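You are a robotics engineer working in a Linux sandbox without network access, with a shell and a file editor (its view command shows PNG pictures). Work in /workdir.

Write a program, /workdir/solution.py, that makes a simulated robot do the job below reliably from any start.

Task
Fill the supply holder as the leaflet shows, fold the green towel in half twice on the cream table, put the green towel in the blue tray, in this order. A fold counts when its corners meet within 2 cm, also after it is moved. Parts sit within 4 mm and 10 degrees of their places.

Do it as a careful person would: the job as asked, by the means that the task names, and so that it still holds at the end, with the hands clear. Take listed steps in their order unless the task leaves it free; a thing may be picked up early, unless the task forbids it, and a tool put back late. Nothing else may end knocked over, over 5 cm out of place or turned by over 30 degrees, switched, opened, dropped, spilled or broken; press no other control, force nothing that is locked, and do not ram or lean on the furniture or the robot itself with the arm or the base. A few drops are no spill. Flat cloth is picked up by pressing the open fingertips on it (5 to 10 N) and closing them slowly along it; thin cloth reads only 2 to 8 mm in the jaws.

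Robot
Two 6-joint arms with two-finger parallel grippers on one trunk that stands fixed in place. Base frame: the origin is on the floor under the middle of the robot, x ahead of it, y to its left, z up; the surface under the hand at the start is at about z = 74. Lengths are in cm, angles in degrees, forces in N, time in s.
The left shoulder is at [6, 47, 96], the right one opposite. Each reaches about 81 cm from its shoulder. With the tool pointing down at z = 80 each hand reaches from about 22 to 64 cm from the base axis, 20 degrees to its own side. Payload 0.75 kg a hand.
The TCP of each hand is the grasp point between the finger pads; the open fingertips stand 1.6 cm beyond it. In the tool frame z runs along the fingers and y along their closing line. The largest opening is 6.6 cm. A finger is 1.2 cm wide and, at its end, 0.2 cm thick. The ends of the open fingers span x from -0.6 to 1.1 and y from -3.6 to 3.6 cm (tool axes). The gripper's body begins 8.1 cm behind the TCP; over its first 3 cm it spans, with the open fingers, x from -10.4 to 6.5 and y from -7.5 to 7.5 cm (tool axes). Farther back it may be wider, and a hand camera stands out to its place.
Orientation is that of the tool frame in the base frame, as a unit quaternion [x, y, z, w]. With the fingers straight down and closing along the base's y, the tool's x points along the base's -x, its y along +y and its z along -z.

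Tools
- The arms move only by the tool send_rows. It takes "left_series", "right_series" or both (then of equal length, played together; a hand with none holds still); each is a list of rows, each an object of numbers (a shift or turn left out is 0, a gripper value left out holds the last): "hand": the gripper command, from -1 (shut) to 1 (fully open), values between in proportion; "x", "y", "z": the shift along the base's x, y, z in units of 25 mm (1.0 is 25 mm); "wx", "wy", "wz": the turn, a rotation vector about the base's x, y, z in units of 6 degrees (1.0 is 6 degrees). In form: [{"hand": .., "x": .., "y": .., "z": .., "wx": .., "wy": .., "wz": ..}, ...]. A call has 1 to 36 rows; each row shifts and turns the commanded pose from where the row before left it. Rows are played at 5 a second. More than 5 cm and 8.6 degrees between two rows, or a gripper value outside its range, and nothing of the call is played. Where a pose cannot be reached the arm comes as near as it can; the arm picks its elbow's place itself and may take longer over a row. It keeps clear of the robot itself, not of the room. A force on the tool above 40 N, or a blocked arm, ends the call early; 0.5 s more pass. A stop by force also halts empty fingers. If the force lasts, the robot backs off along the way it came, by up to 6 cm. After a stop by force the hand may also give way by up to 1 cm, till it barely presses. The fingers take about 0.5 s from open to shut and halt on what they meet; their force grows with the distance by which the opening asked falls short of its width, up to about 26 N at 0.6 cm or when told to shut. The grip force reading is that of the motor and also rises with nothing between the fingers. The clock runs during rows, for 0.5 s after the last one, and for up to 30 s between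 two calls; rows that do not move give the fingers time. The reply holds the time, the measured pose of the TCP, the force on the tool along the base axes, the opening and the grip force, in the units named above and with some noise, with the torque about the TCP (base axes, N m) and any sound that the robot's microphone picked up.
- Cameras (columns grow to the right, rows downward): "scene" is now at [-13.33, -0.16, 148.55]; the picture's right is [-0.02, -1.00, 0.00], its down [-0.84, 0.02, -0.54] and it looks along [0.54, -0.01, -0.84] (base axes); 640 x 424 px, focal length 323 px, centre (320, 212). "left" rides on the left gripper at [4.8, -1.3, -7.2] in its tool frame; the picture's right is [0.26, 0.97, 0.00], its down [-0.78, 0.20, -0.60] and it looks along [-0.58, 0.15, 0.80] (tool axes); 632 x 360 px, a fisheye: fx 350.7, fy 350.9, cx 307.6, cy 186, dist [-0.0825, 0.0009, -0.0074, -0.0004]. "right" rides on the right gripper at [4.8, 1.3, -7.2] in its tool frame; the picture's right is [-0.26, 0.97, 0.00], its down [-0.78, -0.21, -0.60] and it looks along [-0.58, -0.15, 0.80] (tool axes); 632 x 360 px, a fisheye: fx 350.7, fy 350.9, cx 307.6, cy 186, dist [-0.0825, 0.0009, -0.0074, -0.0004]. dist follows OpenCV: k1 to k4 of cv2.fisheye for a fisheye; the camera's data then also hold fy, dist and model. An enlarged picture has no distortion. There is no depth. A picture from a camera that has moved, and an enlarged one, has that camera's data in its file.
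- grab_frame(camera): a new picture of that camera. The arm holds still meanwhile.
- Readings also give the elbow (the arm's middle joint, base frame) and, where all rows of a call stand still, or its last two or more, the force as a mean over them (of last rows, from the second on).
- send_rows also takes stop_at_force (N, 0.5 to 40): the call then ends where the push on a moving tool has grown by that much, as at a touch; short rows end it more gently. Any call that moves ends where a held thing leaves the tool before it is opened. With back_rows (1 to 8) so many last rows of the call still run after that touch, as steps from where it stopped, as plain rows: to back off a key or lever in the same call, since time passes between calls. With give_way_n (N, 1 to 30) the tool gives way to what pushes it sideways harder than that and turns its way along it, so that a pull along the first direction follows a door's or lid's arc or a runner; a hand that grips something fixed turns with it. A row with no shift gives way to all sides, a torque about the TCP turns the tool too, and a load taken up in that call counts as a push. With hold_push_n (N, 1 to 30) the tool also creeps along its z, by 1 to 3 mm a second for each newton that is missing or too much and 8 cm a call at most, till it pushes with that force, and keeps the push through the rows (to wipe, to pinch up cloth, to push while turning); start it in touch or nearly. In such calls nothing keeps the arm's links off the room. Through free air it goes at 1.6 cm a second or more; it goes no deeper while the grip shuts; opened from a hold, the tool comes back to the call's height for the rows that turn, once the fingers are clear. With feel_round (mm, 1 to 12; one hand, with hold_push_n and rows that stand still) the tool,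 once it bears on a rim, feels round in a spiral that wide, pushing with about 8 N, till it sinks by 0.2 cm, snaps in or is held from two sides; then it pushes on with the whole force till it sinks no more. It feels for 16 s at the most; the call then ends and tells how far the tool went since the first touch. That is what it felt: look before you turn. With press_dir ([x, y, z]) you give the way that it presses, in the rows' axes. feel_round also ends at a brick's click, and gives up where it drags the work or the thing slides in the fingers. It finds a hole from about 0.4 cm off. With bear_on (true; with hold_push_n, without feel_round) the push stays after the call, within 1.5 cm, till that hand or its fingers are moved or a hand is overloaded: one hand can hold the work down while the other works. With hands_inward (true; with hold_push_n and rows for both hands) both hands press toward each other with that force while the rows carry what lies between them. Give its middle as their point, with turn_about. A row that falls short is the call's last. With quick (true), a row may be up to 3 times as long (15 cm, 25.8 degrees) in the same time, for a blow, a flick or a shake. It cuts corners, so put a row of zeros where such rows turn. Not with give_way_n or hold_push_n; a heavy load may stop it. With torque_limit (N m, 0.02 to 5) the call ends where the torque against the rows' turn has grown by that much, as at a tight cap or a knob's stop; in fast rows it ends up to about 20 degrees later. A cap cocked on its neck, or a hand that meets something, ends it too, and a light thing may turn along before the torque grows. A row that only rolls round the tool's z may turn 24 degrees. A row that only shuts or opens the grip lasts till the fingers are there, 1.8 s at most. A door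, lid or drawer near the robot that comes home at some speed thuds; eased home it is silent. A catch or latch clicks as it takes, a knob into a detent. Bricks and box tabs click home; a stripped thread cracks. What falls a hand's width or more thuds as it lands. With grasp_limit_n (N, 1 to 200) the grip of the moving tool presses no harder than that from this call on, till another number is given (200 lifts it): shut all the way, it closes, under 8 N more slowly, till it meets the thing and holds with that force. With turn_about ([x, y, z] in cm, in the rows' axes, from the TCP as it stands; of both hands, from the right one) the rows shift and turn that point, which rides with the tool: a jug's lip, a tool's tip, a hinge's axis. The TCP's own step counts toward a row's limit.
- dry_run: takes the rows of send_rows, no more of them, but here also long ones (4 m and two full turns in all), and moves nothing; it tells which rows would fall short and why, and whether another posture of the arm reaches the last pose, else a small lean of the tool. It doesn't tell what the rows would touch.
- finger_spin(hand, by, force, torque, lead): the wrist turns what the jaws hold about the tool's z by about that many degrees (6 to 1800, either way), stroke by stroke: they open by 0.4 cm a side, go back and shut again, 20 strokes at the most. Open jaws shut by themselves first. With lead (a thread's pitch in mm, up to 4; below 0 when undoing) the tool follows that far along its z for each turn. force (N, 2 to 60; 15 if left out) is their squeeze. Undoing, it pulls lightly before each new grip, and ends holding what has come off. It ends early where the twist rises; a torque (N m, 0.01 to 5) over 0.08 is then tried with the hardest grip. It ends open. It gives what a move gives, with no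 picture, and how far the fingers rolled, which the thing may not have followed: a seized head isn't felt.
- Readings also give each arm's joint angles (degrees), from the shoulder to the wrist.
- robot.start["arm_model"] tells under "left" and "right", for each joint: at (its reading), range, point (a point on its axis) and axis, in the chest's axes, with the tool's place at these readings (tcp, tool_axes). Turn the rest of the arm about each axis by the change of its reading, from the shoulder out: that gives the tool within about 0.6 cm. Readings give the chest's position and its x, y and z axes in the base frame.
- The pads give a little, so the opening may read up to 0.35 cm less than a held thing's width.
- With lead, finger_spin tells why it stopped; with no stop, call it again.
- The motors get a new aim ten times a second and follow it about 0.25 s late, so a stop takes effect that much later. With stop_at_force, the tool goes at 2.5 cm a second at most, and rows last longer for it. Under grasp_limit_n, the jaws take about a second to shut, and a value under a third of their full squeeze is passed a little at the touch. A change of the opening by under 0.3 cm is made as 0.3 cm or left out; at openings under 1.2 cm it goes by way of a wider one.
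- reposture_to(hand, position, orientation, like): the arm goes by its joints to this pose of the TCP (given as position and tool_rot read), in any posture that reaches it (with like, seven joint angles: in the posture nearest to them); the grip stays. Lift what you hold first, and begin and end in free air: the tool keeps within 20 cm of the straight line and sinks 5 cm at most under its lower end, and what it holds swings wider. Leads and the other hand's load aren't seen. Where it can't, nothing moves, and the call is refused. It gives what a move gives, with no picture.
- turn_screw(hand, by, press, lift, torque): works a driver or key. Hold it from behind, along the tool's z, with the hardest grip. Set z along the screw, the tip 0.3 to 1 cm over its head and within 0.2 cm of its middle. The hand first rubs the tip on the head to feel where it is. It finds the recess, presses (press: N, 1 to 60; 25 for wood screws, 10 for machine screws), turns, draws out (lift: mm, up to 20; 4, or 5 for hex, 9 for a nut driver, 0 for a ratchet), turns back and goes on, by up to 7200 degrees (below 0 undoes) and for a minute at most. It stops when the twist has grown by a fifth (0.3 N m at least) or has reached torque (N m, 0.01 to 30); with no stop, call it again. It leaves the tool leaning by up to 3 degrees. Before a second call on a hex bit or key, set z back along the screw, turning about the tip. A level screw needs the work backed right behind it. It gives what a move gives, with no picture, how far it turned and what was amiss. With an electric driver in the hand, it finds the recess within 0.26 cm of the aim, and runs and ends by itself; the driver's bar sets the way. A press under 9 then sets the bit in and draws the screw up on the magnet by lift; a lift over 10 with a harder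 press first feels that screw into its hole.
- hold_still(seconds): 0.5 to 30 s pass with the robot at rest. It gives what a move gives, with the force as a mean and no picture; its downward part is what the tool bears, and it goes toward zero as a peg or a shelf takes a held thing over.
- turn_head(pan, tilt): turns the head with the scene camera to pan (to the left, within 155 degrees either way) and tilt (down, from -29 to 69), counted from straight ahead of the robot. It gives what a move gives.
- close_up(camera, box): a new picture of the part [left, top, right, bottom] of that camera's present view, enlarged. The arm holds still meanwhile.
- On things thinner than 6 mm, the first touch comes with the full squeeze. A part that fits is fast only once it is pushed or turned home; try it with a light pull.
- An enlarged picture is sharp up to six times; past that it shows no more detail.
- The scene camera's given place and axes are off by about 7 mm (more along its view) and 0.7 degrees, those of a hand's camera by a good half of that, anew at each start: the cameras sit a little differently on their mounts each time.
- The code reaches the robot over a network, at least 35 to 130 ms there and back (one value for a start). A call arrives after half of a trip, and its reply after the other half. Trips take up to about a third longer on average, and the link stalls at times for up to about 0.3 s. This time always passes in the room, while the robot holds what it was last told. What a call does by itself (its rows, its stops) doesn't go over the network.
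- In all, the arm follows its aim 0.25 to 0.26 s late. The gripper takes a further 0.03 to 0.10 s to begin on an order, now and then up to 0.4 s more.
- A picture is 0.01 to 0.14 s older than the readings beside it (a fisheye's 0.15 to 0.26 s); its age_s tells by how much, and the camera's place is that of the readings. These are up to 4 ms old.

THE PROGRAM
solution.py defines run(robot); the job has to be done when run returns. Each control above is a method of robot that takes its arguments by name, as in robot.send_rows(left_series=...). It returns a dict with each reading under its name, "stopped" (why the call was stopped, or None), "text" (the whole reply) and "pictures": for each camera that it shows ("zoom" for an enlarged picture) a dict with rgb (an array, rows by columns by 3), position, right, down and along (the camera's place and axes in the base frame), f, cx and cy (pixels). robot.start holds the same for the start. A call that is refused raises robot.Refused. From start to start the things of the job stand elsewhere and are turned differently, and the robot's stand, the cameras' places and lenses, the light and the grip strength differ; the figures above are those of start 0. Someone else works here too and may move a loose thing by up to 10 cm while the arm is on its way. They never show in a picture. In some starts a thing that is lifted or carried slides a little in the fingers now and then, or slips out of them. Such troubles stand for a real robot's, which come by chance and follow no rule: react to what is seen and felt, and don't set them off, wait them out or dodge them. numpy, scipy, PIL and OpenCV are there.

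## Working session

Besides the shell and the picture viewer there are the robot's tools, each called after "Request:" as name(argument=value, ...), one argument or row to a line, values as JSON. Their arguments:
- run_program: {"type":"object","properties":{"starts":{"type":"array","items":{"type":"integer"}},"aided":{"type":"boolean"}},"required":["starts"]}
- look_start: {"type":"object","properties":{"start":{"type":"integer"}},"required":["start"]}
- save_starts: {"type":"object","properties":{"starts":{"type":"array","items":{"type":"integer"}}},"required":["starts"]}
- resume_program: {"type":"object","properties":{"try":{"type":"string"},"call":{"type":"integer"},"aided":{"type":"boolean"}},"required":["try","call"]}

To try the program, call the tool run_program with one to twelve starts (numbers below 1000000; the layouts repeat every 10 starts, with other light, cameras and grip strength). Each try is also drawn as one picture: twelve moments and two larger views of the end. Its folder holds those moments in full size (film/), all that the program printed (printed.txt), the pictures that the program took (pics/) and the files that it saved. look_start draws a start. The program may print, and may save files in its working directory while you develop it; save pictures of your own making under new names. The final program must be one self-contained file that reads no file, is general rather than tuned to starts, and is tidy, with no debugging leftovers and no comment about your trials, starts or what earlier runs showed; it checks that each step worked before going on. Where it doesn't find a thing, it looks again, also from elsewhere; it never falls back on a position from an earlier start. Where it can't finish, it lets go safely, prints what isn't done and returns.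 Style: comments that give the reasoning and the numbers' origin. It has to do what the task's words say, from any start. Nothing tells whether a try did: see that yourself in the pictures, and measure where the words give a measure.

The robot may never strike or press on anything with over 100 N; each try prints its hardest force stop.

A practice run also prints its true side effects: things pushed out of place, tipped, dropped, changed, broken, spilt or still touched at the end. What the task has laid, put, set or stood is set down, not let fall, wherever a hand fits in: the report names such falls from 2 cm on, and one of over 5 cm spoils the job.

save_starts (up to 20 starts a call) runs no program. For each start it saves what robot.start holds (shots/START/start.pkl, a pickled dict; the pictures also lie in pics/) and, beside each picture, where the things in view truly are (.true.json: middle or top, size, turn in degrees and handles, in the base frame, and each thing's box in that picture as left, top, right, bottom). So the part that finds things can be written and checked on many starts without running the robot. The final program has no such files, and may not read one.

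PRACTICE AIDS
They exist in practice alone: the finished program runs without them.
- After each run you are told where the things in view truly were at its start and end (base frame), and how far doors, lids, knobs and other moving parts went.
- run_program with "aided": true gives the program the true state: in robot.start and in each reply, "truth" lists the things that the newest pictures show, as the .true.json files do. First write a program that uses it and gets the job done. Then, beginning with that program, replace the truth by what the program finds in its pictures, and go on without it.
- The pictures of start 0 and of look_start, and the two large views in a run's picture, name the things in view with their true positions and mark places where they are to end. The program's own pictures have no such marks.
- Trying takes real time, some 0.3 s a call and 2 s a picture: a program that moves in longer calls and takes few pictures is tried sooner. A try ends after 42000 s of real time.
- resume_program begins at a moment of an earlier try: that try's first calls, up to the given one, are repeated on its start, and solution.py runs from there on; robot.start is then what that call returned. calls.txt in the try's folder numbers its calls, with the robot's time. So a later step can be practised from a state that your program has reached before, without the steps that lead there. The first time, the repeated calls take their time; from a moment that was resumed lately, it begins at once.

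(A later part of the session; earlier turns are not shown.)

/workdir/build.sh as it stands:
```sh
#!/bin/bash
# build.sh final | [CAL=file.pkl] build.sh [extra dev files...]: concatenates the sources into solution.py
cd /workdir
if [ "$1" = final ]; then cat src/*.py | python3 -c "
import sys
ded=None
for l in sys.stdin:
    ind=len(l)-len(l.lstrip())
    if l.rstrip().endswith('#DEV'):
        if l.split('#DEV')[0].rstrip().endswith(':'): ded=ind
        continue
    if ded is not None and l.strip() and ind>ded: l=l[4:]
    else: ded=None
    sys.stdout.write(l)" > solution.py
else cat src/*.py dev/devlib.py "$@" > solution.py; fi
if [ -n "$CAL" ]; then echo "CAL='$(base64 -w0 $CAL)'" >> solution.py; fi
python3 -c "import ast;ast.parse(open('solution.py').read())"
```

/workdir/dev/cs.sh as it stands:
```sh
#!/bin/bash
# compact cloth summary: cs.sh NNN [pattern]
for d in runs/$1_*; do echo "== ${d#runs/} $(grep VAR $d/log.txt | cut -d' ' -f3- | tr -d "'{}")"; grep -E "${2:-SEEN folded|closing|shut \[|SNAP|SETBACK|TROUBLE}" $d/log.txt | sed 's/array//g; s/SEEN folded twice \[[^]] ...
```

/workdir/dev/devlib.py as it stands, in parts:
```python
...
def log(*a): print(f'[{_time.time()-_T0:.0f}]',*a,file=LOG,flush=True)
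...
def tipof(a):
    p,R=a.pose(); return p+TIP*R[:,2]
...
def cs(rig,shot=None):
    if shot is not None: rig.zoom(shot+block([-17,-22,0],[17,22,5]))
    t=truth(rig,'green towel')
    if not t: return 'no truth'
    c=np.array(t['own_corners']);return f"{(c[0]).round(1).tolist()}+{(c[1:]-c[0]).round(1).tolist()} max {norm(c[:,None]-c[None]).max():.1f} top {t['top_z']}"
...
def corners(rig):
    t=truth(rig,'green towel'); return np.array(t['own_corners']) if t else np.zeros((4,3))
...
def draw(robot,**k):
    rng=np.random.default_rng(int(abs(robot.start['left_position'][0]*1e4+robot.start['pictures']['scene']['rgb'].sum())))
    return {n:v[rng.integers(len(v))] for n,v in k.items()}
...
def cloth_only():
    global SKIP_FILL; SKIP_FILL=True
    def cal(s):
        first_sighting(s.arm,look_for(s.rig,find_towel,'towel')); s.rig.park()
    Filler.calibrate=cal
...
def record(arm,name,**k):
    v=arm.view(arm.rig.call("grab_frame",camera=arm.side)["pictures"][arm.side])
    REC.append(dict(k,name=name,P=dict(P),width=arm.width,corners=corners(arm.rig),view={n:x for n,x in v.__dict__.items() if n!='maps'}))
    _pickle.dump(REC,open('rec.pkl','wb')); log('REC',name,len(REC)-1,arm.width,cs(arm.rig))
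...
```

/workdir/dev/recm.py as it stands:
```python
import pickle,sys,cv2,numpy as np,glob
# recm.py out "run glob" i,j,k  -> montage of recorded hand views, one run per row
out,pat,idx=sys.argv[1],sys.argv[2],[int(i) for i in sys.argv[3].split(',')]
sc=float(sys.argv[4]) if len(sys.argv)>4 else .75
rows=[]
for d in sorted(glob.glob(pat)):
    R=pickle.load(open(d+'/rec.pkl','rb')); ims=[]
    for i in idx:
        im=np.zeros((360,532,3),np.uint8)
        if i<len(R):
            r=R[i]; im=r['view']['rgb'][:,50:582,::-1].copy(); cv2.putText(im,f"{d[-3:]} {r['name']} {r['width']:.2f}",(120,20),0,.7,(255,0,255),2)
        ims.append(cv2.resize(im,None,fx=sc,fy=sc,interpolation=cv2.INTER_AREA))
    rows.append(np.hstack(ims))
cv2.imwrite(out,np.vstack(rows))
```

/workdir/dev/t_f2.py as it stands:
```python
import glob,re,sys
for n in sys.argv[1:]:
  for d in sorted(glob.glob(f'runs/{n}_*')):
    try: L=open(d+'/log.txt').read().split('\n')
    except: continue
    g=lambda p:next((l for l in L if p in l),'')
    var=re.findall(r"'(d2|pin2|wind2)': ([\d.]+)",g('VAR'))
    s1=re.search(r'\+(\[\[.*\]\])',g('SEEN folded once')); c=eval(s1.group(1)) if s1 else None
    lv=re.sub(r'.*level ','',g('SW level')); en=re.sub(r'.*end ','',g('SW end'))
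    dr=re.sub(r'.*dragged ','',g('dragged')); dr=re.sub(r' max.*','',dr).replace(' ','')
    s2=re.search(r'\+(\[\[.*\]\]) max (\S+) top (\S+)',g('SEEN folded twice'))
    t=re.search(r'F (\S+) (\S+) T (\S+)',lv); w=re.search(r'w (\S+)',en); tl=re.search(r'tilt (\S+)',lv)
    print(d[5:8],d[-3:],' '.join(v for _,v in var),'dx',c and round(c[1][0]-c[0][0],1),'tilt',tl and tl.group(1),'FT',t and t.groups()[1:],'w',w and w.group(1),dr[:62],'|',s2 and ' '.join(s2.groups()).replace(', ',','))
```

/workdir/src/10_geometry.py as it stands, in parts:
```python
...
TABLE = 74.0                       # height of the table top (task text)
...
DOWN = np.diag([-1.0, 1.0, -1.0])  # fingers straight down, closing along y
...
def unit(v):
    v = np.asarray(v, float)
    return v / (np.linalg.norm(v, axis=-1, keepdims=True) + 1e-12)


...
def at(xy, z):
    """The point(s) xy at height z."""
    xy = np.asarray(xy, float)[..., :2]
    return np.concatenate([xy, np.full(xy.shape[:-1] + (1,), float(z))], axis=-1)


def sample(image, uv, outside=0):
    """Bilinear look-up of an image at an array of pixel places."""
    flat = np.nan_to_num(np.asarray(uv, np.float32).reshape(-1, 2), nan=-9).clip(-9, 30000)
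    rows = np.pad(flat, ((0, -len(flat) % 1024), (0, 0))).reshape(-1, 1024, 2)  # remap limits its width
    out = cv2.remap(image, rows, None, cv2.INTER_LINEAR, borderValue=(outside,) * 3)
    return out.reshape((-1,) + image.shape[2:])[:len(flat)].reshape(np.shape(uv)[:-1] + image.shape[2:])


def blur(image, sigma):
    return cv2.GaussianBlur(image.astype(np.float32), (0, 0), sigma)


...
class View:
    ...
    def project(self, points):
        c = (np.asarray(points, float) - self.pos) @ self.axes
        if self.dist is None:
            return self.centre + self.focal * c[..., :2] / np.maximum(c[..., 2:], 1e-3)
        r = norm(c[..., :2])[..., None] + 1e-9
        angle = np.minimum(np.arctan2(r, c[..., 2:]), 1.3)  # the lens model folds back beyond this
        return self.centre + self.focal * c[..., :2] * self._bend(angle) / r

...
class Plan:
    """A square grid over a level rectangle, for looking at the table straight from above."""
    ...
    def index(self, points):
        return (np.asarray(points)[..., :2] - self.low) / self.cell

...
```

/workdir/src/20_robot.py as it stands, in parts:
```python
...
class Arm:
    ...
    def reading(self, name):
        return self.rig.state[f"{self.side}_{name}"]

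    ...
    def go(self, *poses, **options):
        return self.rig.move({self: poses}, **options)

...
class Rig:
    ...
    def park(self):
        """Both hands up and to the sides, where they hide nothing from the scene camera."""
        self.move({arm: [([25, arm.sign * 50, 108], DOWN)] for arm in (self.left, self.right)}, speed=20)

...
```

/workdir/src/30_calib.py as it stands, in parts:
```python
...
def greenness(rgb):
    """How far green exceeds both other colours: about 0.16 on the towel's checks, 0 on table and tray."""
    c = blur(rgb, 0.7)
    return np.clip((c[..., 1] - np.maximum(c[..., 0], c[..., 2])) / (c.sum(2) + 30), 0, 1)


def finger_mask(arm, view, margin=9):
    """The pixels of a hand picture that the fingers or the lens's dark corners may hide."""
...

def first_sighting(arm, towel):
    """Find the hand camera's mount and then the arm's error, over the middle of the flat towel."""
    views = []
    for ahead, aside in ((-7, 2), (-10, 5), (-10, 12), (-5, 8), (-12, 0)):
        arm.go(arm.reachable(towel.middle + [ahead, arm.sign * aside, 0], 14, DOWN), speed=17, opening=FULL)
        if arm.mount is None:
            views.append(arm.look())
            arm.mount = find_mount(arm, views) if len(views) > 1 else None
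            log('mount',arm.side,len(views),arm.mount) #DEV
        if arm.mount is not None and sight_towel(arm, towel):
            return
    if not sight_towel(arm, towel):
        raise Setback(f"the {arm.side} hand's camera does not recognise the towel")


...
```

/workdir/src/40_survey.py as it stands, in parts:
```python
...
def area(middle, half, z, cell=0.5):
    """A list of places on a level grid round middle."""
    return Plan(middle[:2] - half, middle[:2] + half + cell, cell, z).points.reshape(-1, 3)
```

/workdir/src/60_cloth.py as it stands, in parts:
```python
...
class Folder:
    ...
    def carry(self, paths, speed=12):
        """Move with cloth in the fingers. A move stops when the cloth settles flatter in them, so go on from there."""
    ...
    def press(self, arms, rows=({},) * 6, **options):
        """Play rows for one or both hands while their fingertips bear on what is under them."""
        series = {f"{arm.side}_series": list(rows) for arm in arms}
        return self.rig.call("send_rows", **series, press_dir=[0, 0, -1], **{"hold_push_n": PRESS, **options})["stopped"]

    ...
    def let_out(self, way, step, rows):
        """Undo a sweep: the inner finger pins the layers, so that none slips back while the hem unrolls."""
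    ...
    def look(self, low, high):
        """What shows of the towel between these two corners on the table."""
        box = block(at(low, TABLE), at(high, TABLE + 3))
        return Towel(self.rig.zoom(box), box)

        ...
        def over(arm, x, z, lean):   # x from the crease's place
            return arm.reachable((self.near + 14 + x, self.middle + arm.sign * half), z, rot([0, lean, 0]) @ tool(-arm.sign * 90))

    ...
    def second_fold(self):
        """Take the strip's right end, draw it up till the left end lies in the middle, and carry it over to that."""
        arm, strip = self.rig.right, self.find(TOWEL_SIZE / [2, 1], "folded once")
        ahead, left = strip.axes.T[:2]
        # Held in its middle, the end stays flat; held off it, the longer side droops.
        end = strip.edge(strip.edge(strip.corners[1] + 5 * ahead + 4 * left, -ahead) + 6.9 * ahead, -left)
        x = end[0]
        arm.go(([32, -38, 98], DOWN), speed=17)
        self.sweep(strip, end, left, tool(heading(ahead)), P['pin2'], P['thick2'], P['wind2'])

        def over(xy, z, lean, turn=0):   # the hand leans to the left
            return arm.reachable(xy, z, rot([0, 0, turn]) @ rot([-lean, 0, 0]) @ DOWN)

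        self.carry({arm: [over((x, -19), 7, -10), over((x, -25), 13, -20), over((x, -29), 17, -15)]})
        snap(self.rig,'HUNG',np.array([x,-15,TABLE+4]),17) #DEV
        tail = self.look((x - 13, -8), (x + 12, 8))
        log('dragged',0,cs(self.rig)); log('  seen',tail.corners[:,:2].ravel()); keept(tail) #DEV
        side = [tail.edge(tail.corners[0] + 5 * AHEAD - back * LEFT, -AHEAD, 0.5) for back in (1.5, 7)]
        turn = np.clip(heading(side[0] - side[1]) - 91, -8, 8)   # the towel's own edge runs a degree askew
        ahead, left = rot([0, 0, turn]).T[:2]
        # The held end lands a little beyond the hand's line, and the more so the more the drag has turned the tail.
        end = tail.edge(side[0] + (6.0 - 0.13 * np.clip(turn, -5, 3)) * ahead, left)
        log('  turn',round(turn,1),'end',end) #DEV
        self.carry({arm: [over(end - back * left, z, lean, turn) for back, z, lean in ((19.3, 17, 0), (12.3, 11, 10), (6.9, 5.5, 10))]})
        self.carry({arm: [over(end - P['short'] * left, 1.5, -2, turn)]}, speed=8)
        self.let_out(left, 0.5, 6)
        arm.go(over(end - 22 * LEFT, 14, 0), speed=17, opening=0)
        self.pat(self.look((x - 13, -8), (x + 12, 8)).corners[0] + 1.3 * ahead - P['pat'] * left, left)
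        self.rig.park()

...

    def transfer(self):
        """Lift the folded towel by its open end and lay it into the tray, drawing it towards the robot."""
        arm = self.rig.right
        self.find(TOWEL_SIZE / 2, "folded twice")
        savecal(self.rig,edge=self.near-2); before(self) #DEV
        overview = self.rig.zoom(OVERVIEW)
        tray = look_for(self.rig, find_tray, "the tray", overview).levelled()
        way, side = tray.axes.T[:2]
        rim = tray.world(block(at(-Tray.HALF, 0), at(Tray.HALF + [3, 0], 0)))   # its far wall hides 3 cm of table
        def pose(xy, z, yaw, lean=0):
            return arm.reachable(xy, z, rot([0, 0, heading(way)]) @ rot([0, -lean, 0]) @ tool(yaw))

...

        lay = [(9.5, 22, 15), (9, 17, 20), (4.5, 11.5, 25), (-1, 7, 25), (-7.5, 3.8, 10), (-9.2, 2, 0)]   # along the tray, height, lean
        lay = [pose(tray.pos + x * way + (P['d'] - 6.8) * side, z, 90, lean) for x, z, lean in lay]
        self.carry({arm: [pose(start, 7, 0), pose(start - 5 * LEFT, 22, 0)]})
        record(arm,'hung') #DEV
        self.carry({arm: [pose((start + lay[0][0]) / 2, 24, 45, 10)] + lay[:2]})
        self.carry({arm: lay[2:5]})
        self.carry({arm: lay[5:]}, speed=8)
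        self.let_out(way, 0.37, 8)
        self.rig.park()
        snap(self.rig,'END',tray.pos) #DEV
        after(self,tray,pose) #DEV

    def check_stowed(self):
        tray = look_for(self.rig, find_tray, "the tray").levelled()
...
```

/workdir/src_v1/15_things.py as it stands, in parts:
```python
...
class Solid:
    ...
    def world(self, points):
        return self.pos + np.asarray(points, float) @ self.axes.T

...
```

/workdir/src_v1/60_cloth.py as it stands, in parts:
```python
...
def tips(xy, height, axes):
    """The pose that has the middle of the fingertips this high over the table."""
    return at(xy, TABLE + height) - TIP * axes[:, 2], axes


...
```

```bash
cd /workdir; python3 dev/t_f2.py 074 | tr -d "'" | cut -c1-200; dev/cs.sh 074 " turn|REC opened|before pat|REC pat|SW |SNAP END|SETBACK|TROUBLE" 130 | sed 's/\[[0-9.]*,[-0-9.]*,7[0-9.]*\]+//'
```

```text
074 300  dx 0.5 tilt 1.9 FT (17.8, 0.49) w 0.27 0[31.1,-0.2,74.2]+[[3.5,-32.1,17.4],[5.4,-32.1,15.5],[0.4,-1.2 | [[-0.3,-0.5,0.1],[0.2,-0.9,1.2],[0.5,-1.2,-0.2]] 1.5 76.2
074 301  dx 0.5 tilt 1.6 FT (15.8, 0.03) w 0.66 0[31.3,1.1,74.2]+[[3.1,-32.3,17.2],[4.7,-32.2,15.3],[0.4,-1.2, | [[-0.3,-0.9,0.2],[0.1,-1.1,1.0],[0.3,-1.3,-0.2]] 1.5 76.3
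074 302  dx 0.3 tilt 1.6 FT (17.2, 0.19) w 0.62 0[32.7,0.0,74.2]+[[2.7,-33.3,16.3],[4.2,-34.2,14.8],[0.3,-1.2, | [[-0.6,-0.9,0.2],[-0.4,-1.3,1.0],[0.2,-1.3,-0.2]] 1.7 76.2
074 303  dx 0.7 tilt 1.8 FT (16.1, -0.06) w 0.3 0[31.6,0.5,74.2]+[[3.4,-32.3,17.2],[5.6,-32.3,15.3],[0.5,-1.2, | [[-0.5,-1.5,0.3],[-0.1,-1.5,1.1],[0.5,-1.3,-0.1]] 1.9 76.6
074 304  dx 0.5 tilt 1.8 FT (17.0, -0.3) w 0.66 0[30.0,1.5,74.2]+[[2.8,-31.8,17.8],[4.6,-31.9,15.8],[0.5,-1.3, | [[-0.4,-0.8,0.2],[0.1,-1.0,1.2],[0.6,-1.2,-0.2]] 1.6 76.2
074 305  dx 0.6 tilt 1.5 FT (15.7, -0.03) w 0.68 0[31.6,0.7,74.1]+[[2.8,-32.4,17.2],[4.5,-32.3,15.5],[0.2,-1.3, | [[-0.1,-0.5,0.3],[0.4,-0.9,1.3],[0.1,-1.3,-0.1]] 1.6 76.1
074 306  dx 0.6 tilt 1.8 FT (16.4, -0.22) w 0.66 0[31.9,0.6,74.2]+[[2.5,-32.1,17.6],[4.3,-32.1,15.4],[0.3,-1.2, | [[0.1,-0.8,0.3],[0.5,-1.1,1.3],[0.3,-1.2,-0.1]] 1.8 76.3
074 307  dx 0.4 tilt 1.5 FT (16.0, 0.14) w 0.28 0[36.0,1.1,74.2]+[[3.4,-33.2,16.6],[5.1,-33.4,14.4],[0.1,-1.2, | [[0.0,-1.2,0.2],[0.1,-1.2,0.8],[0.1,-1.2,-0.1]] 1.4 78.6
== 074_start300 
SW level w 6.04 tilt 1.9 in 5.57 out -0.47 F 2.1 17.8 T 0.49
SW end w 0.27 tilt 10.1 in 5.76 out 5.49 F 2.8 15.7 T -0.02
turn 0.0 end [37.04 -0.4 74. ]
REC opened 3 6.48 [[0.1,-0.4,0.2],[0.6,-0.9,1.7],[0.5,-1.2,-0.1]] max 2.0 top 76.6
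before pat [32.74 -3.4 74.1 ] [[-0.2,-0.5,0.1],[0.4,-1.0,1.5],[0.5,-1.2,-0.2]] max 1.8 top 76.3
REC pat 4 0.0 [[-0.2,-0.5,0.0],[0.2,-0.7,0.2],[0.4,-1.2,-0.3]] max 1.3 top 76.3
SW level w 6.44 tilt 4.1 in 5.62 out -0.8 F -2.7 17.2 T 0.32
SW end w 0.8 tilt 8.0 in 5.77 out 4.98 F 8.0 18.0 T -0.06
REC opened 9 6.41 [[0.4,0.0,0.2],[0.4,0.9,0.5],[1.5,0.9,0.0]] max 1.7 top 77.4
SNAP END 9 [[0.4,-0.1,0.2],[0.4,0.8,0.5],[1.5,0.8,0.0]] max 1.7 top 77.4 6.43 [ 25.43 -49.91 107.05]
== 074_start301 
SW level w 6.05 tilt 1.6 in 5.61 out -0.44 F 3.0 15.8 T 0.03
SW end w 0.66 tilt 9.3 in 6.25 out 5.59 F 3.6 15.7 T 0.07
turn -1.0 end [37.49 -0.42 74. ]
REC opened 3 6.46 [[-0.1,-0.7,0.3],[0.5,-1.4,2.0],[0.3,-1.3,-0.1]] max 2.5 top 77.8
before pat [33.01 -3.22 74.1 ] [[-0.3,-0.8,0.2],[0.3,-1.3,1.7],[0.4,-1.3,-0.2]] max 2.2 top 76.4
REC pat 4 0.0 [[-0.3,-0.8,0.1],[0.2,-0.9,0.2],[0.3,-1.3,-0.2]] max 1.3 top 76.3
SW level w 6.49 tilt 3.2 in 5.75 out -0.73 F 0.8 16.7 T -0.33
SW end w 0.7 tilt 7.9 in 6.15 out 5.45 F 9.0 16.8 T -0.09
REC opened 9 6.35 [[0.4,-0.3,0.2],[-0.1,0.4,1.8],[1.5,0.7,0.0]] max 2.4 top 76.6
SNAP END 9 [[0.4,-0.3,0.1],[0.2,0.5,1.5],[1.6,0.7,0.0]] max 2.1 top 76.6 6.37 [ 25.69 -50.21 106.85]
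== 074_start302 
SW level w 6.04 tilt 1.6 in 5.69 out -0.35 F 1.6 17.2 T 0.19
SW end w 0.62 tilt 9.8 in 6.25 out 5.63 F 3.3 16.3 T 0.07
turn -2.0 end [37.43 0.09 74. ]
REC opened 3 6.47 [[-0.5,-0.8,0.4],[-0.2,-1.6,2.3],[0.2,-1.2,0.0]] max 2.8 top 76.4
before pat [33.35 -2.35 74.1 ] [[-0.5,-0.8,0.2],[-0.2,-1.6,1.9],[0.2,-1.2,-0.2]] max 2.5 top 76.2
REC pat 4 0.0 [[-0.5,-0.8,0.0],[-0.3,-1.1,0.2],[0.2,-1.2,-0.2]] max 1.2 top 76.2
SW level w 6.4 tilt 3.8 in 5.78 out -0.61 F -4.2 17.3 T 0.14
SW end w 0.74 tilt 7.3 in 5.66 out 4.92 F 8.6 16.8 T -0.02
REC opened 9 6.32 [[0.4,-0.3,0.2],[-0.1,0.2,1.5],[1.5,0.6,0.0]] max 2.2 top 76.8
SNAP END 9 [[0.3,-0.4,0.1],[0.2,0.1,1.2],[1.6,0.5,0.0]] max 1.9 top 76.8 6.36 [ 25.45 -50.01 107.08]
== 074_start303 
SW level w 6.0 tilt 1.8 in 5.53 out -0.47 F 1.3 16.1 T -0.06
SW end w 0.3 tilt 9.6 in 5.61 out 5.31 F 2.4 15.9 T 0.05
turn 1.1 end [36.76 -0.18 74. ]
REC opened 3 6.42 [[-0.4,-1.3,0.4],[0.3,-1.5,1.9],[0.5,-1.2,0.0]] max 2.4 top 76.6
before pat [32.76 -2.88 74.1 ] [[-0.5,-1.6,0.3],[0.0,-1.7,1.6],[0.5,-1.3,-0.1]] max 2.3 top 76.6
REC pat 4 0.0 [[-0.5,-1.6,0.1],[-0.1,-1.4,0.2],[0.5,-1.3,-0.1]] max 1.7 top 76.6
SW level w 6.45 tilt 4.1 in 5.77 out -0.66 F -3.9 17.3 T 0.24
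SW end w 1.08 tilt 8.4 in 6.02 out 4.96 F 6.5 18.1 T -0.08
REC opened 9 6.39 [[0.0,-0.7,1.7],[0.1,-0.3,2.0],[2.1,0.0,0.0]] max 2.8 top 77.9
SNAP END 9 [[-0.4,-0.6,1.9],[-0.3,0.0,2.2],[2.1,-0.5,0.1]] max 3.2 top 77.7 6.42 [ 25.42 -50.1 107.09]
== 074_start304 
SW level w 6.05 tilt 1.8 in 5.54 out -0.5 F 3.9 17.0 T -0.3
SW end w 0.66 tilt 10.0 in 6.18 out 5.53 F 3.5 16.9 T -0.06
turn 0.0 end [37.17 -0.7 74. ]
REC opened 3 6.45 [[-0.4,-0.8,0.4],[0.3,-1.2,1.8],[0.5,-1.3,0.0]] max 2.2 top 76.2
before pat [33.08 -3.7 74.1 ] [[-0.4,-0.8,0.2],[0.2,-1.1,1.5],[0.6,-1.3,-0.2]] max 1.9 top 76.2
REC pat 4 0.0 [[-0.5,-0.8,0.1],[0.0,-0.9,0.2],[0.5,-1.3,-0.1]] max 1.4 top 76.3
SW level w 6.49 tilt 3.8 in 5.83 out -0.65 F -3.3 16.7 T 0.26
SW end w 0.84 tilt 8.1 in 6.07 out 5.24 F 8.0 16.4 T -0.09
REC opened 9 6.34 [[0.1,-0.4,0.4],[-0.2,0.4,1.6],[1.3,0.7,0.0]] max 2.2 top 76.7
SNAP END 9 [[0.1,-0.5,0.1],[0.0,0.3,1.2],[1.5,0.5,0.0]] max 1.9 top 76.7 6.36 [ 25.5 -50.14 106.99]
== 074_start305 
SW level w 5.95 tilt 1.5 in 5.45 out -0.5 F 2.3 15.7 T -0.03
SW end w 0.68 tilt 9.4 in 6.03 out 5.36 F 2.5 16.5 T 0.05
turn -3.1 end [37.65 -0.35 74. ]
REC opened 3 6.38 [[0.0,-0.5,0.4],[0.7,-1.0,1.9],[0.1,-1.4,0.0]] max 2.3 top 76.3
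before pat [32.98 -3.07 74.1 ] [[0.0,-0.6,0.3],[0.6,-1.2,1.8],[0.2,-1.4,-0.1]] max 2.2 top 76.1
REC pat 4 0.0 [[-0.1,-0.5,0.1],[0.4,-0.8,0.2],[0.1,-1.4,-0.2]] max 1.4 top 76.1
SW level w 6.48 tilt 3.8 in 5.73 out -0.73 F -3.1 16.7 T 0.18
SW end w 0.8 tilt 7.9 in 5.89 out 5.1 F 7.8 17.1 T -0.08
REC opened 9 6.35 [[0.3,0.0,0.3],[0.4,1.2,0.6],[1.5,0.8,0.0]] max 1.7 top 77.3
SNAP END 9 [[0.3,0.0,0.2],[0.5,1.1,0.5],[1.6,0.8,0.0]] max 1.8 top 77.3 6.37 [ 25.48 -49.91 106.9 ]
== 074_start306 
SW level w 5.98 tilt 1.8 in 5.58 out -0.4 F 3.2 16.4 T -0.22
SW end w 0.66 tilt 9.8 in 5.92 out 5.27 F 1.4 15.2 T 0.04
turn -2.0 end [37.43 -0.31 74. ]
REC opened 3 6.46 [[0.3,-0.8,0.2],[1.0,-1.3,1.9],[0.3,-1.3,-0.1]] max 2.5 top 76.3
before pat [32.75 -3.05 74.1 ] [[0.1,-0.9,0.3],[0.7,-1.3,1.7],[0.3,-1.2,-0.1]] max 2.3 top 76.3
REC pat 4 0.0 [[0.1,-0.9,0.1],[0.6,-1.0,0.2],[0.3,-1.3,-0.1]] max 1.3 top 76.3
SW level w 6.46 tilt 3.5 in 5.72 out -0.73 F -2.9 16.3 T 0.01
SW end w 0.78 tilt 7.6 in 5.94 out 5.17 F 7.9 16.3 T -0.04
REC opened 9 6.37 [[0.3,0.0,0.5],[0.1,0.5,1.1],[1.4,0.6,0.0]] max 1.7 top 77.2
SNAP END 9 [[0.3,0.0,0.2],[0.2,0.4,0.5],[1.5,0.4,0.0]] max 1.6 top 77.2 6.4 [ 25.57 -49.88 106.64]
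== 074_start307 
SW level w 6.05 tilt 1.5 in 5.48 out -0.57 F 3.0 16.0 T 0.14
SW end w 0.28 tilt 9.1 in 5.62 out 5.35 F 3.7 15.7 T 0.02
turn -6.2 end [43.18 0.04 74. ]
REC opened 3 6.44 [[0.0,-1.2,0.2],[0.1,-1.4,1.6],[0.1,-1.2,-0.1]] max 2.1 top 78.6
before pat [38.68 -1.23 74.1 ] [[0.0,-1.2,0.2],[0.1,-1.3,1.4],[0.1,-1.2,-0.1]] max 1.9 top 78.6
REC pat 4 0.0 [[0.0,-1.2,0.1],[0.0,-1.1,0.2],[0.0,-1.2,-0.1]] max 1.2 top 78.6
SW level w 6.47 tilt 3.9 in 5.77 out -0.68 F -2.1 17.3 T 0.16
SW end w 0.45 tilt 8.1 in 5.93 out 5.48 F 8.1 15.9 T 0.01
REC opened 9 6.36 [[0.0,-0.2,1.4],[-0.2,-0.2,1.8],[1.8,0.0,0.0]] max 2.7 top 77.1
SNAP END 9 [[0.0,-0.2,1.2],[-0.1,-0.1,1.5],[2.2,-0.5,0.0]] max 2.8 top 77.2 6.38 [ 25.27 -50.14 107.34]
```

```bash
cd /workdir; python3 dev/recm.py /tmp/m.png "runs/074_start30[0137]" 5,6,7,8,9 0.6; dev/cs.sh 074 "REC (shut|hung|pinned)" 130 | sed 's/\[[0-9.]*,[-0-9.]*,[789][0-9.]*\]+//' | grep -v "shut 1\|pinned 2"
```

```text
== 074_start300 
REC shut 6 0.8 [[-0.3,0.2,0.2],[0.2,0.4,1.2],[0.3,0.0,-0.7]] max 1.9 top 77.9
REC hung 7 0.68 [[-0.2,0.4,0.3],[0.3,0.4,1.2],[0.2,0.0,-0.8]] max 2.0 top 97.4
REC pinned 8 0.61 [[-0.4,-0.2,0.3],[-0.3,0.3,1.2],[-0.1,0.2,-0.8]] max 2.0 top 78.2
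== 074_start301 
REC shut 6 0.7 [[-0.1,0.1,0.5],[0.2,-1.1,4.0],[0.6,-0.4,-1.3]] max 5.4 top 79.4
REC hung 7 0.44 [[0.0,0.3,0.3],[0.4,-0.9,3.8],[0.5,-0.2,-1.2]] max 5.0 top 99.1
REC pinned 8 0.41 [[-0.2,-0.2,0.2],[1.0,0.4,3.9],[0.2,0.6,-1.2]] max 5.2 top 79.8
== 074_start302 
REC shut 6 0.74 [[-0.3,0.2,0.3],[-0.3,-1.0,4.0],[0.4,-0.3,-1.2]] max 5.3 top 79.3
REC hung 7 0.47 [[-0.2,0.3,0.4],[0.0,-0.8,3.9],[0.4,-0.1,-1.0]] max 5.0 top 100.5
REC pinned 8 0.43 [[-0.2,-0.4,0.5],[0.9,0.2,4.1],[0.2,0.3,-0.9]] max 5.0 top 79.8
== 074_start303 
REC shut 6 1.08 [[-0.6,0.2,3.2],[-0.2,-0.8,3.6],[0.8,-0.2,0.3]] max 3.7 top 78.0
REC hung 7 0.42 [[-0.4,-0.4,3.2],[-0.2,-0.5,3.4],[0.7,-0.4,0.1]] max 3.4 top 97.9
REC pinned 8 0.42 [[0.2,-0.4,3.1],[0.3,0.2,3.3],[0.5,0.8,0.0]] max 3.4 top 79.4
== 074_start304 
REC shut 6 0.84 [[-0.1,1.1,0.3],[0.0,-0.6,4.5],[0.5,-0.1,-0.7]] max 5.2 top 79.4
REC hung 7 0.57 [[0.0,1.1,0.5],[0.1,-0.8,4.4],[0.5,-0.1,-0.7]] max 5.2 top 99.2
REC pinned 8 0.55 [[-1.1,-0.1,0.5],[1.0,0.1,4.2],[0.1,0.4,-0.9]] max 5.2 top 79.8
== 074_start305 
REC shut 6 0.8 [[0.0,0.1,0.3],[0.7,0.1,1.9],[0.1,-0.1,-0.6]] max 2.6 top 77.9
REC hung 7 0.63 [[0.0,0.1,0.4],[0.8,0.1,1.9],[0.0,-0.1,-0.7]] max 2.7 top 97.5
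REC pinned 8 0.47 [[-0.1,-0.1,0.3],[-0.1,0.7,1.9],[0.0,0.0,-0.8]] max 2.8 top 78.2
== 074_start306 
REC shut 6 0.78 [[0.2,0.6,3.4],[0.0,-0.7,3.6],[0.4,-0.3,-1.1]] max 4.7 top 78.9
REC hung 7 0.48 [[0.2,0.2,3.3],[0.1,-0.9,3.3],[0.4,-0.1,-1.2]] max 4.6 top 100.3
REC pinned 8 0.46 [[-0.2,0.2,3.3],[0.9,0.2,3.3],[0.2,0.2,-1.2]] max 4.6 top 79.2
== 074_start307 
REC shut 6 0.45 [[-0.8,0.1,3.6],[-1.1,-0.4,3.9],[0.4,0.5,-0.5]] max 4.7 top 78.7
REC hung 7 0.42 [[-0.5,0.3,3.4],[-0.8,-1.3,3.8],[1.1,1.2,-0.9]] max 5.7 top 98.4
REC pinned 8 0.42 [[0.5,-0.7,3.7],[1.6,-0.8,3.8],[-1.5,0.5,-0.5]] max 5.5 top 79.3
```

View /tmp/m.png

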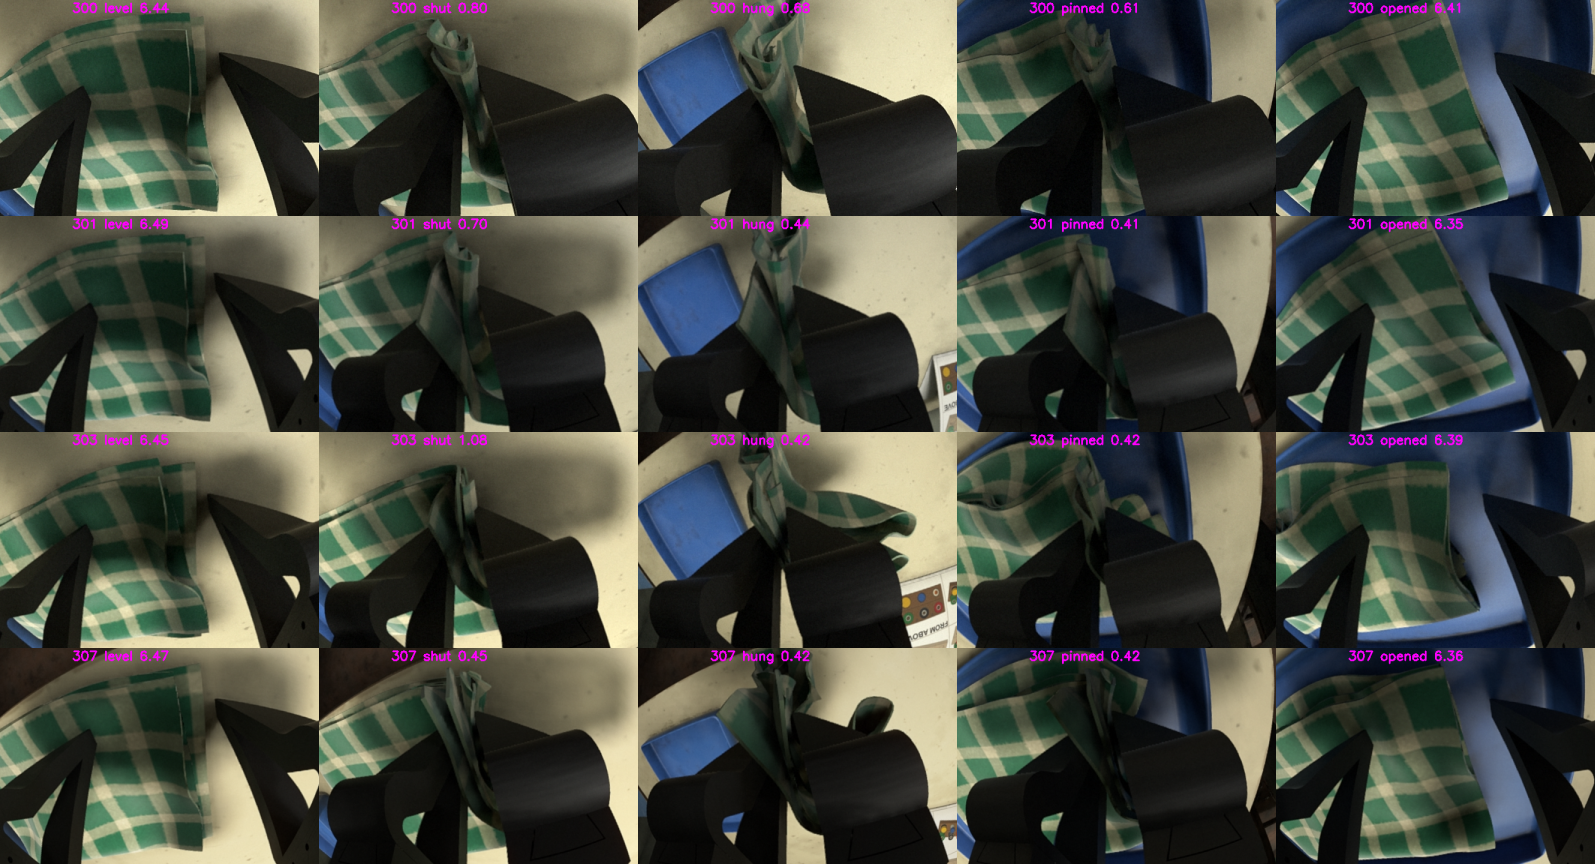

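```bash
cd /workdir; cat src/10_geometry.py
```

```text
import copy
import itertools

import cv2
import numpy as np
from scipy.optimize import least_squares, linear_sum_assignment
from scipy.spatial.transform import Rotation

TABLE = 74.0                       # height of the table top (task text)
AHEAD, LEFT, UP = np.eye(3)
DOWN = np.diag([-1.0, 1.0, -1.0])  # fingers straight down, closing along y
TIP = 1.6                          # open fingertips beyond the TCP (task text)
FULL = 6.6                         # the largest opening (task text)


class Trouble(Exception):
    """A step did not work and cannot be mended."""


class Setback(Exception):
    """An attempt did not work; the hand is empty and free to try again."""


# ---------------------------------------------------------------- geometry

def rot(degrees):
    """Rotation matrix of a rotation vector in degrees."""
    return Rotation.from_rotvec(np.asarray(degrees, float), degrees=True).as_matrix()


def rotvec(matrix):
    return Rotation.from_matrix(matrix).as_rotvec(degrees=True)


def unit(v):
    v = np.asarray(v, float)
    return v / (np.linalg.norm(v, axis=-1, keepdims=True) + 1e-12)


def norm(v):
    return np.linalg.norm(v, axis=-1)


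def heading(v):
    return np.degrees(np.arctan2(v[1], v[0]))


def at(xy, z):
    """The point(s) xy at height z."""
    xy = np.asarray(xy, float)[..., :2]
    return np.concatenate([xy, np.full(xy.shape[:-1] + (1,), float(z))], axis=-1)


def sample(image, uv, outside=0):
    """Bilinear look-up of an image at an array of pixel places."""
    flat = np.nan_to_num(np.asarray(uv, np.float32).reshape(-1, 2), nan=-9).clip(-9, 30000)
    rows = np.pad(flat, ((0, -len(flat) % 1024), (0, 0))).reshape(-1, 1024, 2)  # remap limits its width
    out = cv2.remap(image, rows, None, cv2.INTER_LINEAR, borderValue=(outside,) * 3)
    return out.reshape((-1,) + image.shape[2:])[:len(flat)].reshape(np.shape(uv)[:-1] + image.shape[2:])


def blur(image, sigma):
    return cv2.GaussianBlur(image.astype(np.float32), (0, 0), sigma)


def disc(radius):
    size = 2 * int(round(radius)) + 1
    return cv2.getStructuringElement(cv2.MORPH_ELLIPSE, (size, size))


class View:
    """A picture with its camera (pinhole or fisheye)."""

    def __init__(self, picture):
        self.rgb = np.ascontiguousarray(picture["rgb"], np.uint8)
        self.pos = np.array(picture["position"], float)
        u, _, vt = np.linalg.svd(np.column_stack([picture[k] for k in ("right", "down", "along")]))
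        self.axes = u @ vt
        self.focal = np.array([picture["f"], picture.get("fy", picture["f"])], float)
        self.centre = np.array([picture["cx"], picture["cy"]], float)
        self.size = np.array(self.rgb.shape[1::-1])
        self.dist = np.array(picture["dist"], float) if picture.get("model") == "fisheye" else None
        self.maps = {}  # colour maps, made when first needed

    def _bend(self, angle):
        return angle * (1 + sum(k * angle ** (2 * i + 2) for i, k in enumerate(self.dist)))

    def project(self, points):
        c = (np.asarray(points, float) - self.pos) @ self.axes
        if self.dist is None:
            return self.centre + self.focal * c[..., :2] / np.maximum(c[..., 2:], 1e-3)
        r = norm(c[..., :2])[..., None] + 1e-9
        angle = np.minimum(np.arctan2(r, c[..., 2:]), 1.3)  # the lens model folds back beyond this
        return self.centre + self.focal * c[..., :2] * self._bend(angle) / r

    def rays(self, uv):
        m = (np.asarray(uv, float) - self.centre) / self.focal
        if self.dist is None:
            return unit(at(m, 1)) @ self.axes.T
        r = norm(m)[..., None] + 1e-9
        angles = np.linspace(0, 1.3, 400)
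        angle = np.interp(r, self._bend(angles), angles)
        return np.concatenate([m / r * np.sin(angle), np.cos(angle)], axis=-1) @ self.axes.T

    def on_plane(self, uv, z):
        """Where the pixels' rays meet the level plane at height z."""
        d = self.rays(uv)
        return self.pos + d * (z - self.pos[2]) / np.minimum(d[..., 2:], -1e-3)

    def inside(self, uv, margin=0):
        return np.all((uv >= margin) & (uv <= self.size - 1 - margin), axis=-1)

    def moved(self, change, pivot):
        """This view with its camera turned about pivot (change[:3], degrees) and shifted (change[3:])."""
        view, turn = copy.copy(self), rot(change[:3])
        view.axes = turn @ self.axes
        view.pos = pivot + turn @ (self.pos - pivot) + change[3:]
        return view


class Plan:
    """A square grid over a level rectangle, for looking at the table straight from above."""

    def __init__(self, low, high, cell, z):
        self.low, self.cell, self.z = np.array(low, float)[:2], cell, z
        self.shape = tuple(np.ceil((np.array(high)[:2] - self.low) / cell).astype(int))[::-1]
        self.points = self.place(np.dstack(np.meshgrid(np.arange(self.shape[1]), np.arange(self.shape[0]))))

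    def place(self, ij):
        return at(self.low + np.asarray(ij) * self.cell, self.z)

    def index(self, points):
        return (np.asarray(points)[..., :2] - self.low) / self.cell

    def draw(self, view, image):
        return sample(image, view.project(self.points))
```

```bash
cd /workdir; python3 - <<'E'
s=open('src/30_calib.py').read()
s=s.replace('''def first_sighting(arm, towel):''','''def towel_shift(arm, towel, low, high):
    """How far the hand's camera sees this part of the towel from where its scene picture had it; 0 if unsure."""
    view, points = arm.look(), Plan(low, high, 0.15, TABLE + 0.3).points.reshape(-1, 3)
    points = points[sample(finger_mask(arm, view), view.project(points), outside=1) == 0]
    shifts = area(np.zeros(3), 1.5, 0, 0.1)   # less than half a check each way
    seen = sample(blur(greenness(view.rgb), 1.5), view.project(points))
    before = sample(greenness(towel.view.rgb), towel.view.project(points - shifts[:, None]))
    scores = unit(before - before.mean(1, keepdims=True)) @ unit(seen - seen.mean())
    log('  shift',len(points),scores.max(),shifts[scores.argmax()],cs(arm.rig)); record(arm,'hover',low=low,high=high,scene={n:x for n,x in towel.view.__dict__.items() if n!='maps'}) #DEV
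    return shifts[scores.argmax()] * (scores.max() > 0.7)


def first_sighting(arm, towel):''')
open('src/30_calib.py','w').write(s)
s=open('src/60_cloth.py').read()
s=s.replace("(6.0 - 0.13 * np.clip","(6.3 - 0.13 * np.clip")
s=s.replace('''        self.carry({arm: [over(end - P['short'] * left, 1.5, -2, turn)]}, speed=8)
''','''        end += towel_shift(arm, tail, end - [4, 4.5, 0], end + [3.5, 2.5, 0])   # the tail follows the hand a little
        self.carry({arm: [over(end - P['short'] * left, 1.5, -2, turn)]}, speed=8)
        log('  down',tipof(arm)-end) #DEV
''')
a=s.index("        self.pat(self.look("); b=s.index('    def transfer(self):')
s=s[:a]+'''        corner = self.look((x - 13, -8), (x + 12, 8)).corners[0]
        self.pat(at(corner + 1.3 * ahead - P['pat'] * left, TABLE), left, DOWN)
        self.rig.park()

    def pat(self, point, outward, axes):
        """The grip leaves the layers' ends bent up: come at them from behind and press them flat at this point."""
        arm, floor = self.rig.right, point[2] - TABLE
        log('  before pat',point,cs(self.rig)) #DEV
        arm.go(*(tips(point - 2 * outward, floor + z, axes) for z in (7, 4)), speed=17, opening=0)
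        arm.go(tips(point - 2 * outward, floor + 2.2, axes), tips(point, floor + 1.4, axes), speed=5)
        self.press([arm], hold_push_n=6, bear_on=True)
        log('   pat',tipof(arm)-point,arm.reading('force')); record(arm,'pat') #DEV
        arm.go(tips(point, floor + 7, axes), speed=12)
        record(arm,'patted') #DEV

'''+s[b:]
s=s.replace('''        self.let_out(way, 0.37, 8)
''','''        self.let_out(way, 0.37, 8)
        record(arm,'lifted') #DEV
        for x in P['pats']:
            self.pat(tray.world([x, -5.3, 0.4]), -way, lay[-1][1])
        arm.go(pose(tray.pos, 16, 90), speed=17)
''')
open('src/60_cloth.py','w').write(s)
E
cat > dev/exp45.py <<'E'
_run=run
def run(robot):
    global P; cloth_only()
    P=draw(robot,short=[3.75],pin2=[5.3],wind2=[0.3],thick2=[0.11],pat=[1.8],d=[2.5],pin=[6.0],wind=[1.5],pats=[(-5.3,-6.5),(-6.3,-5.2)]); log('VAR',{k:P[k] for k in('pats',)})
    _run(robot)
E
grep -n "def world" -A3 src/15_things.py; ./build.sh dev/exp45.py && python3 dev/mock.py | tail -3
```

```text
13:    def world(self, points):
14-        return self.pos + np.asarray(points, float) @ self.axes.T
15-
16-    def posed(self, pos, axes):
All done.
mock ok, calls 107
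```

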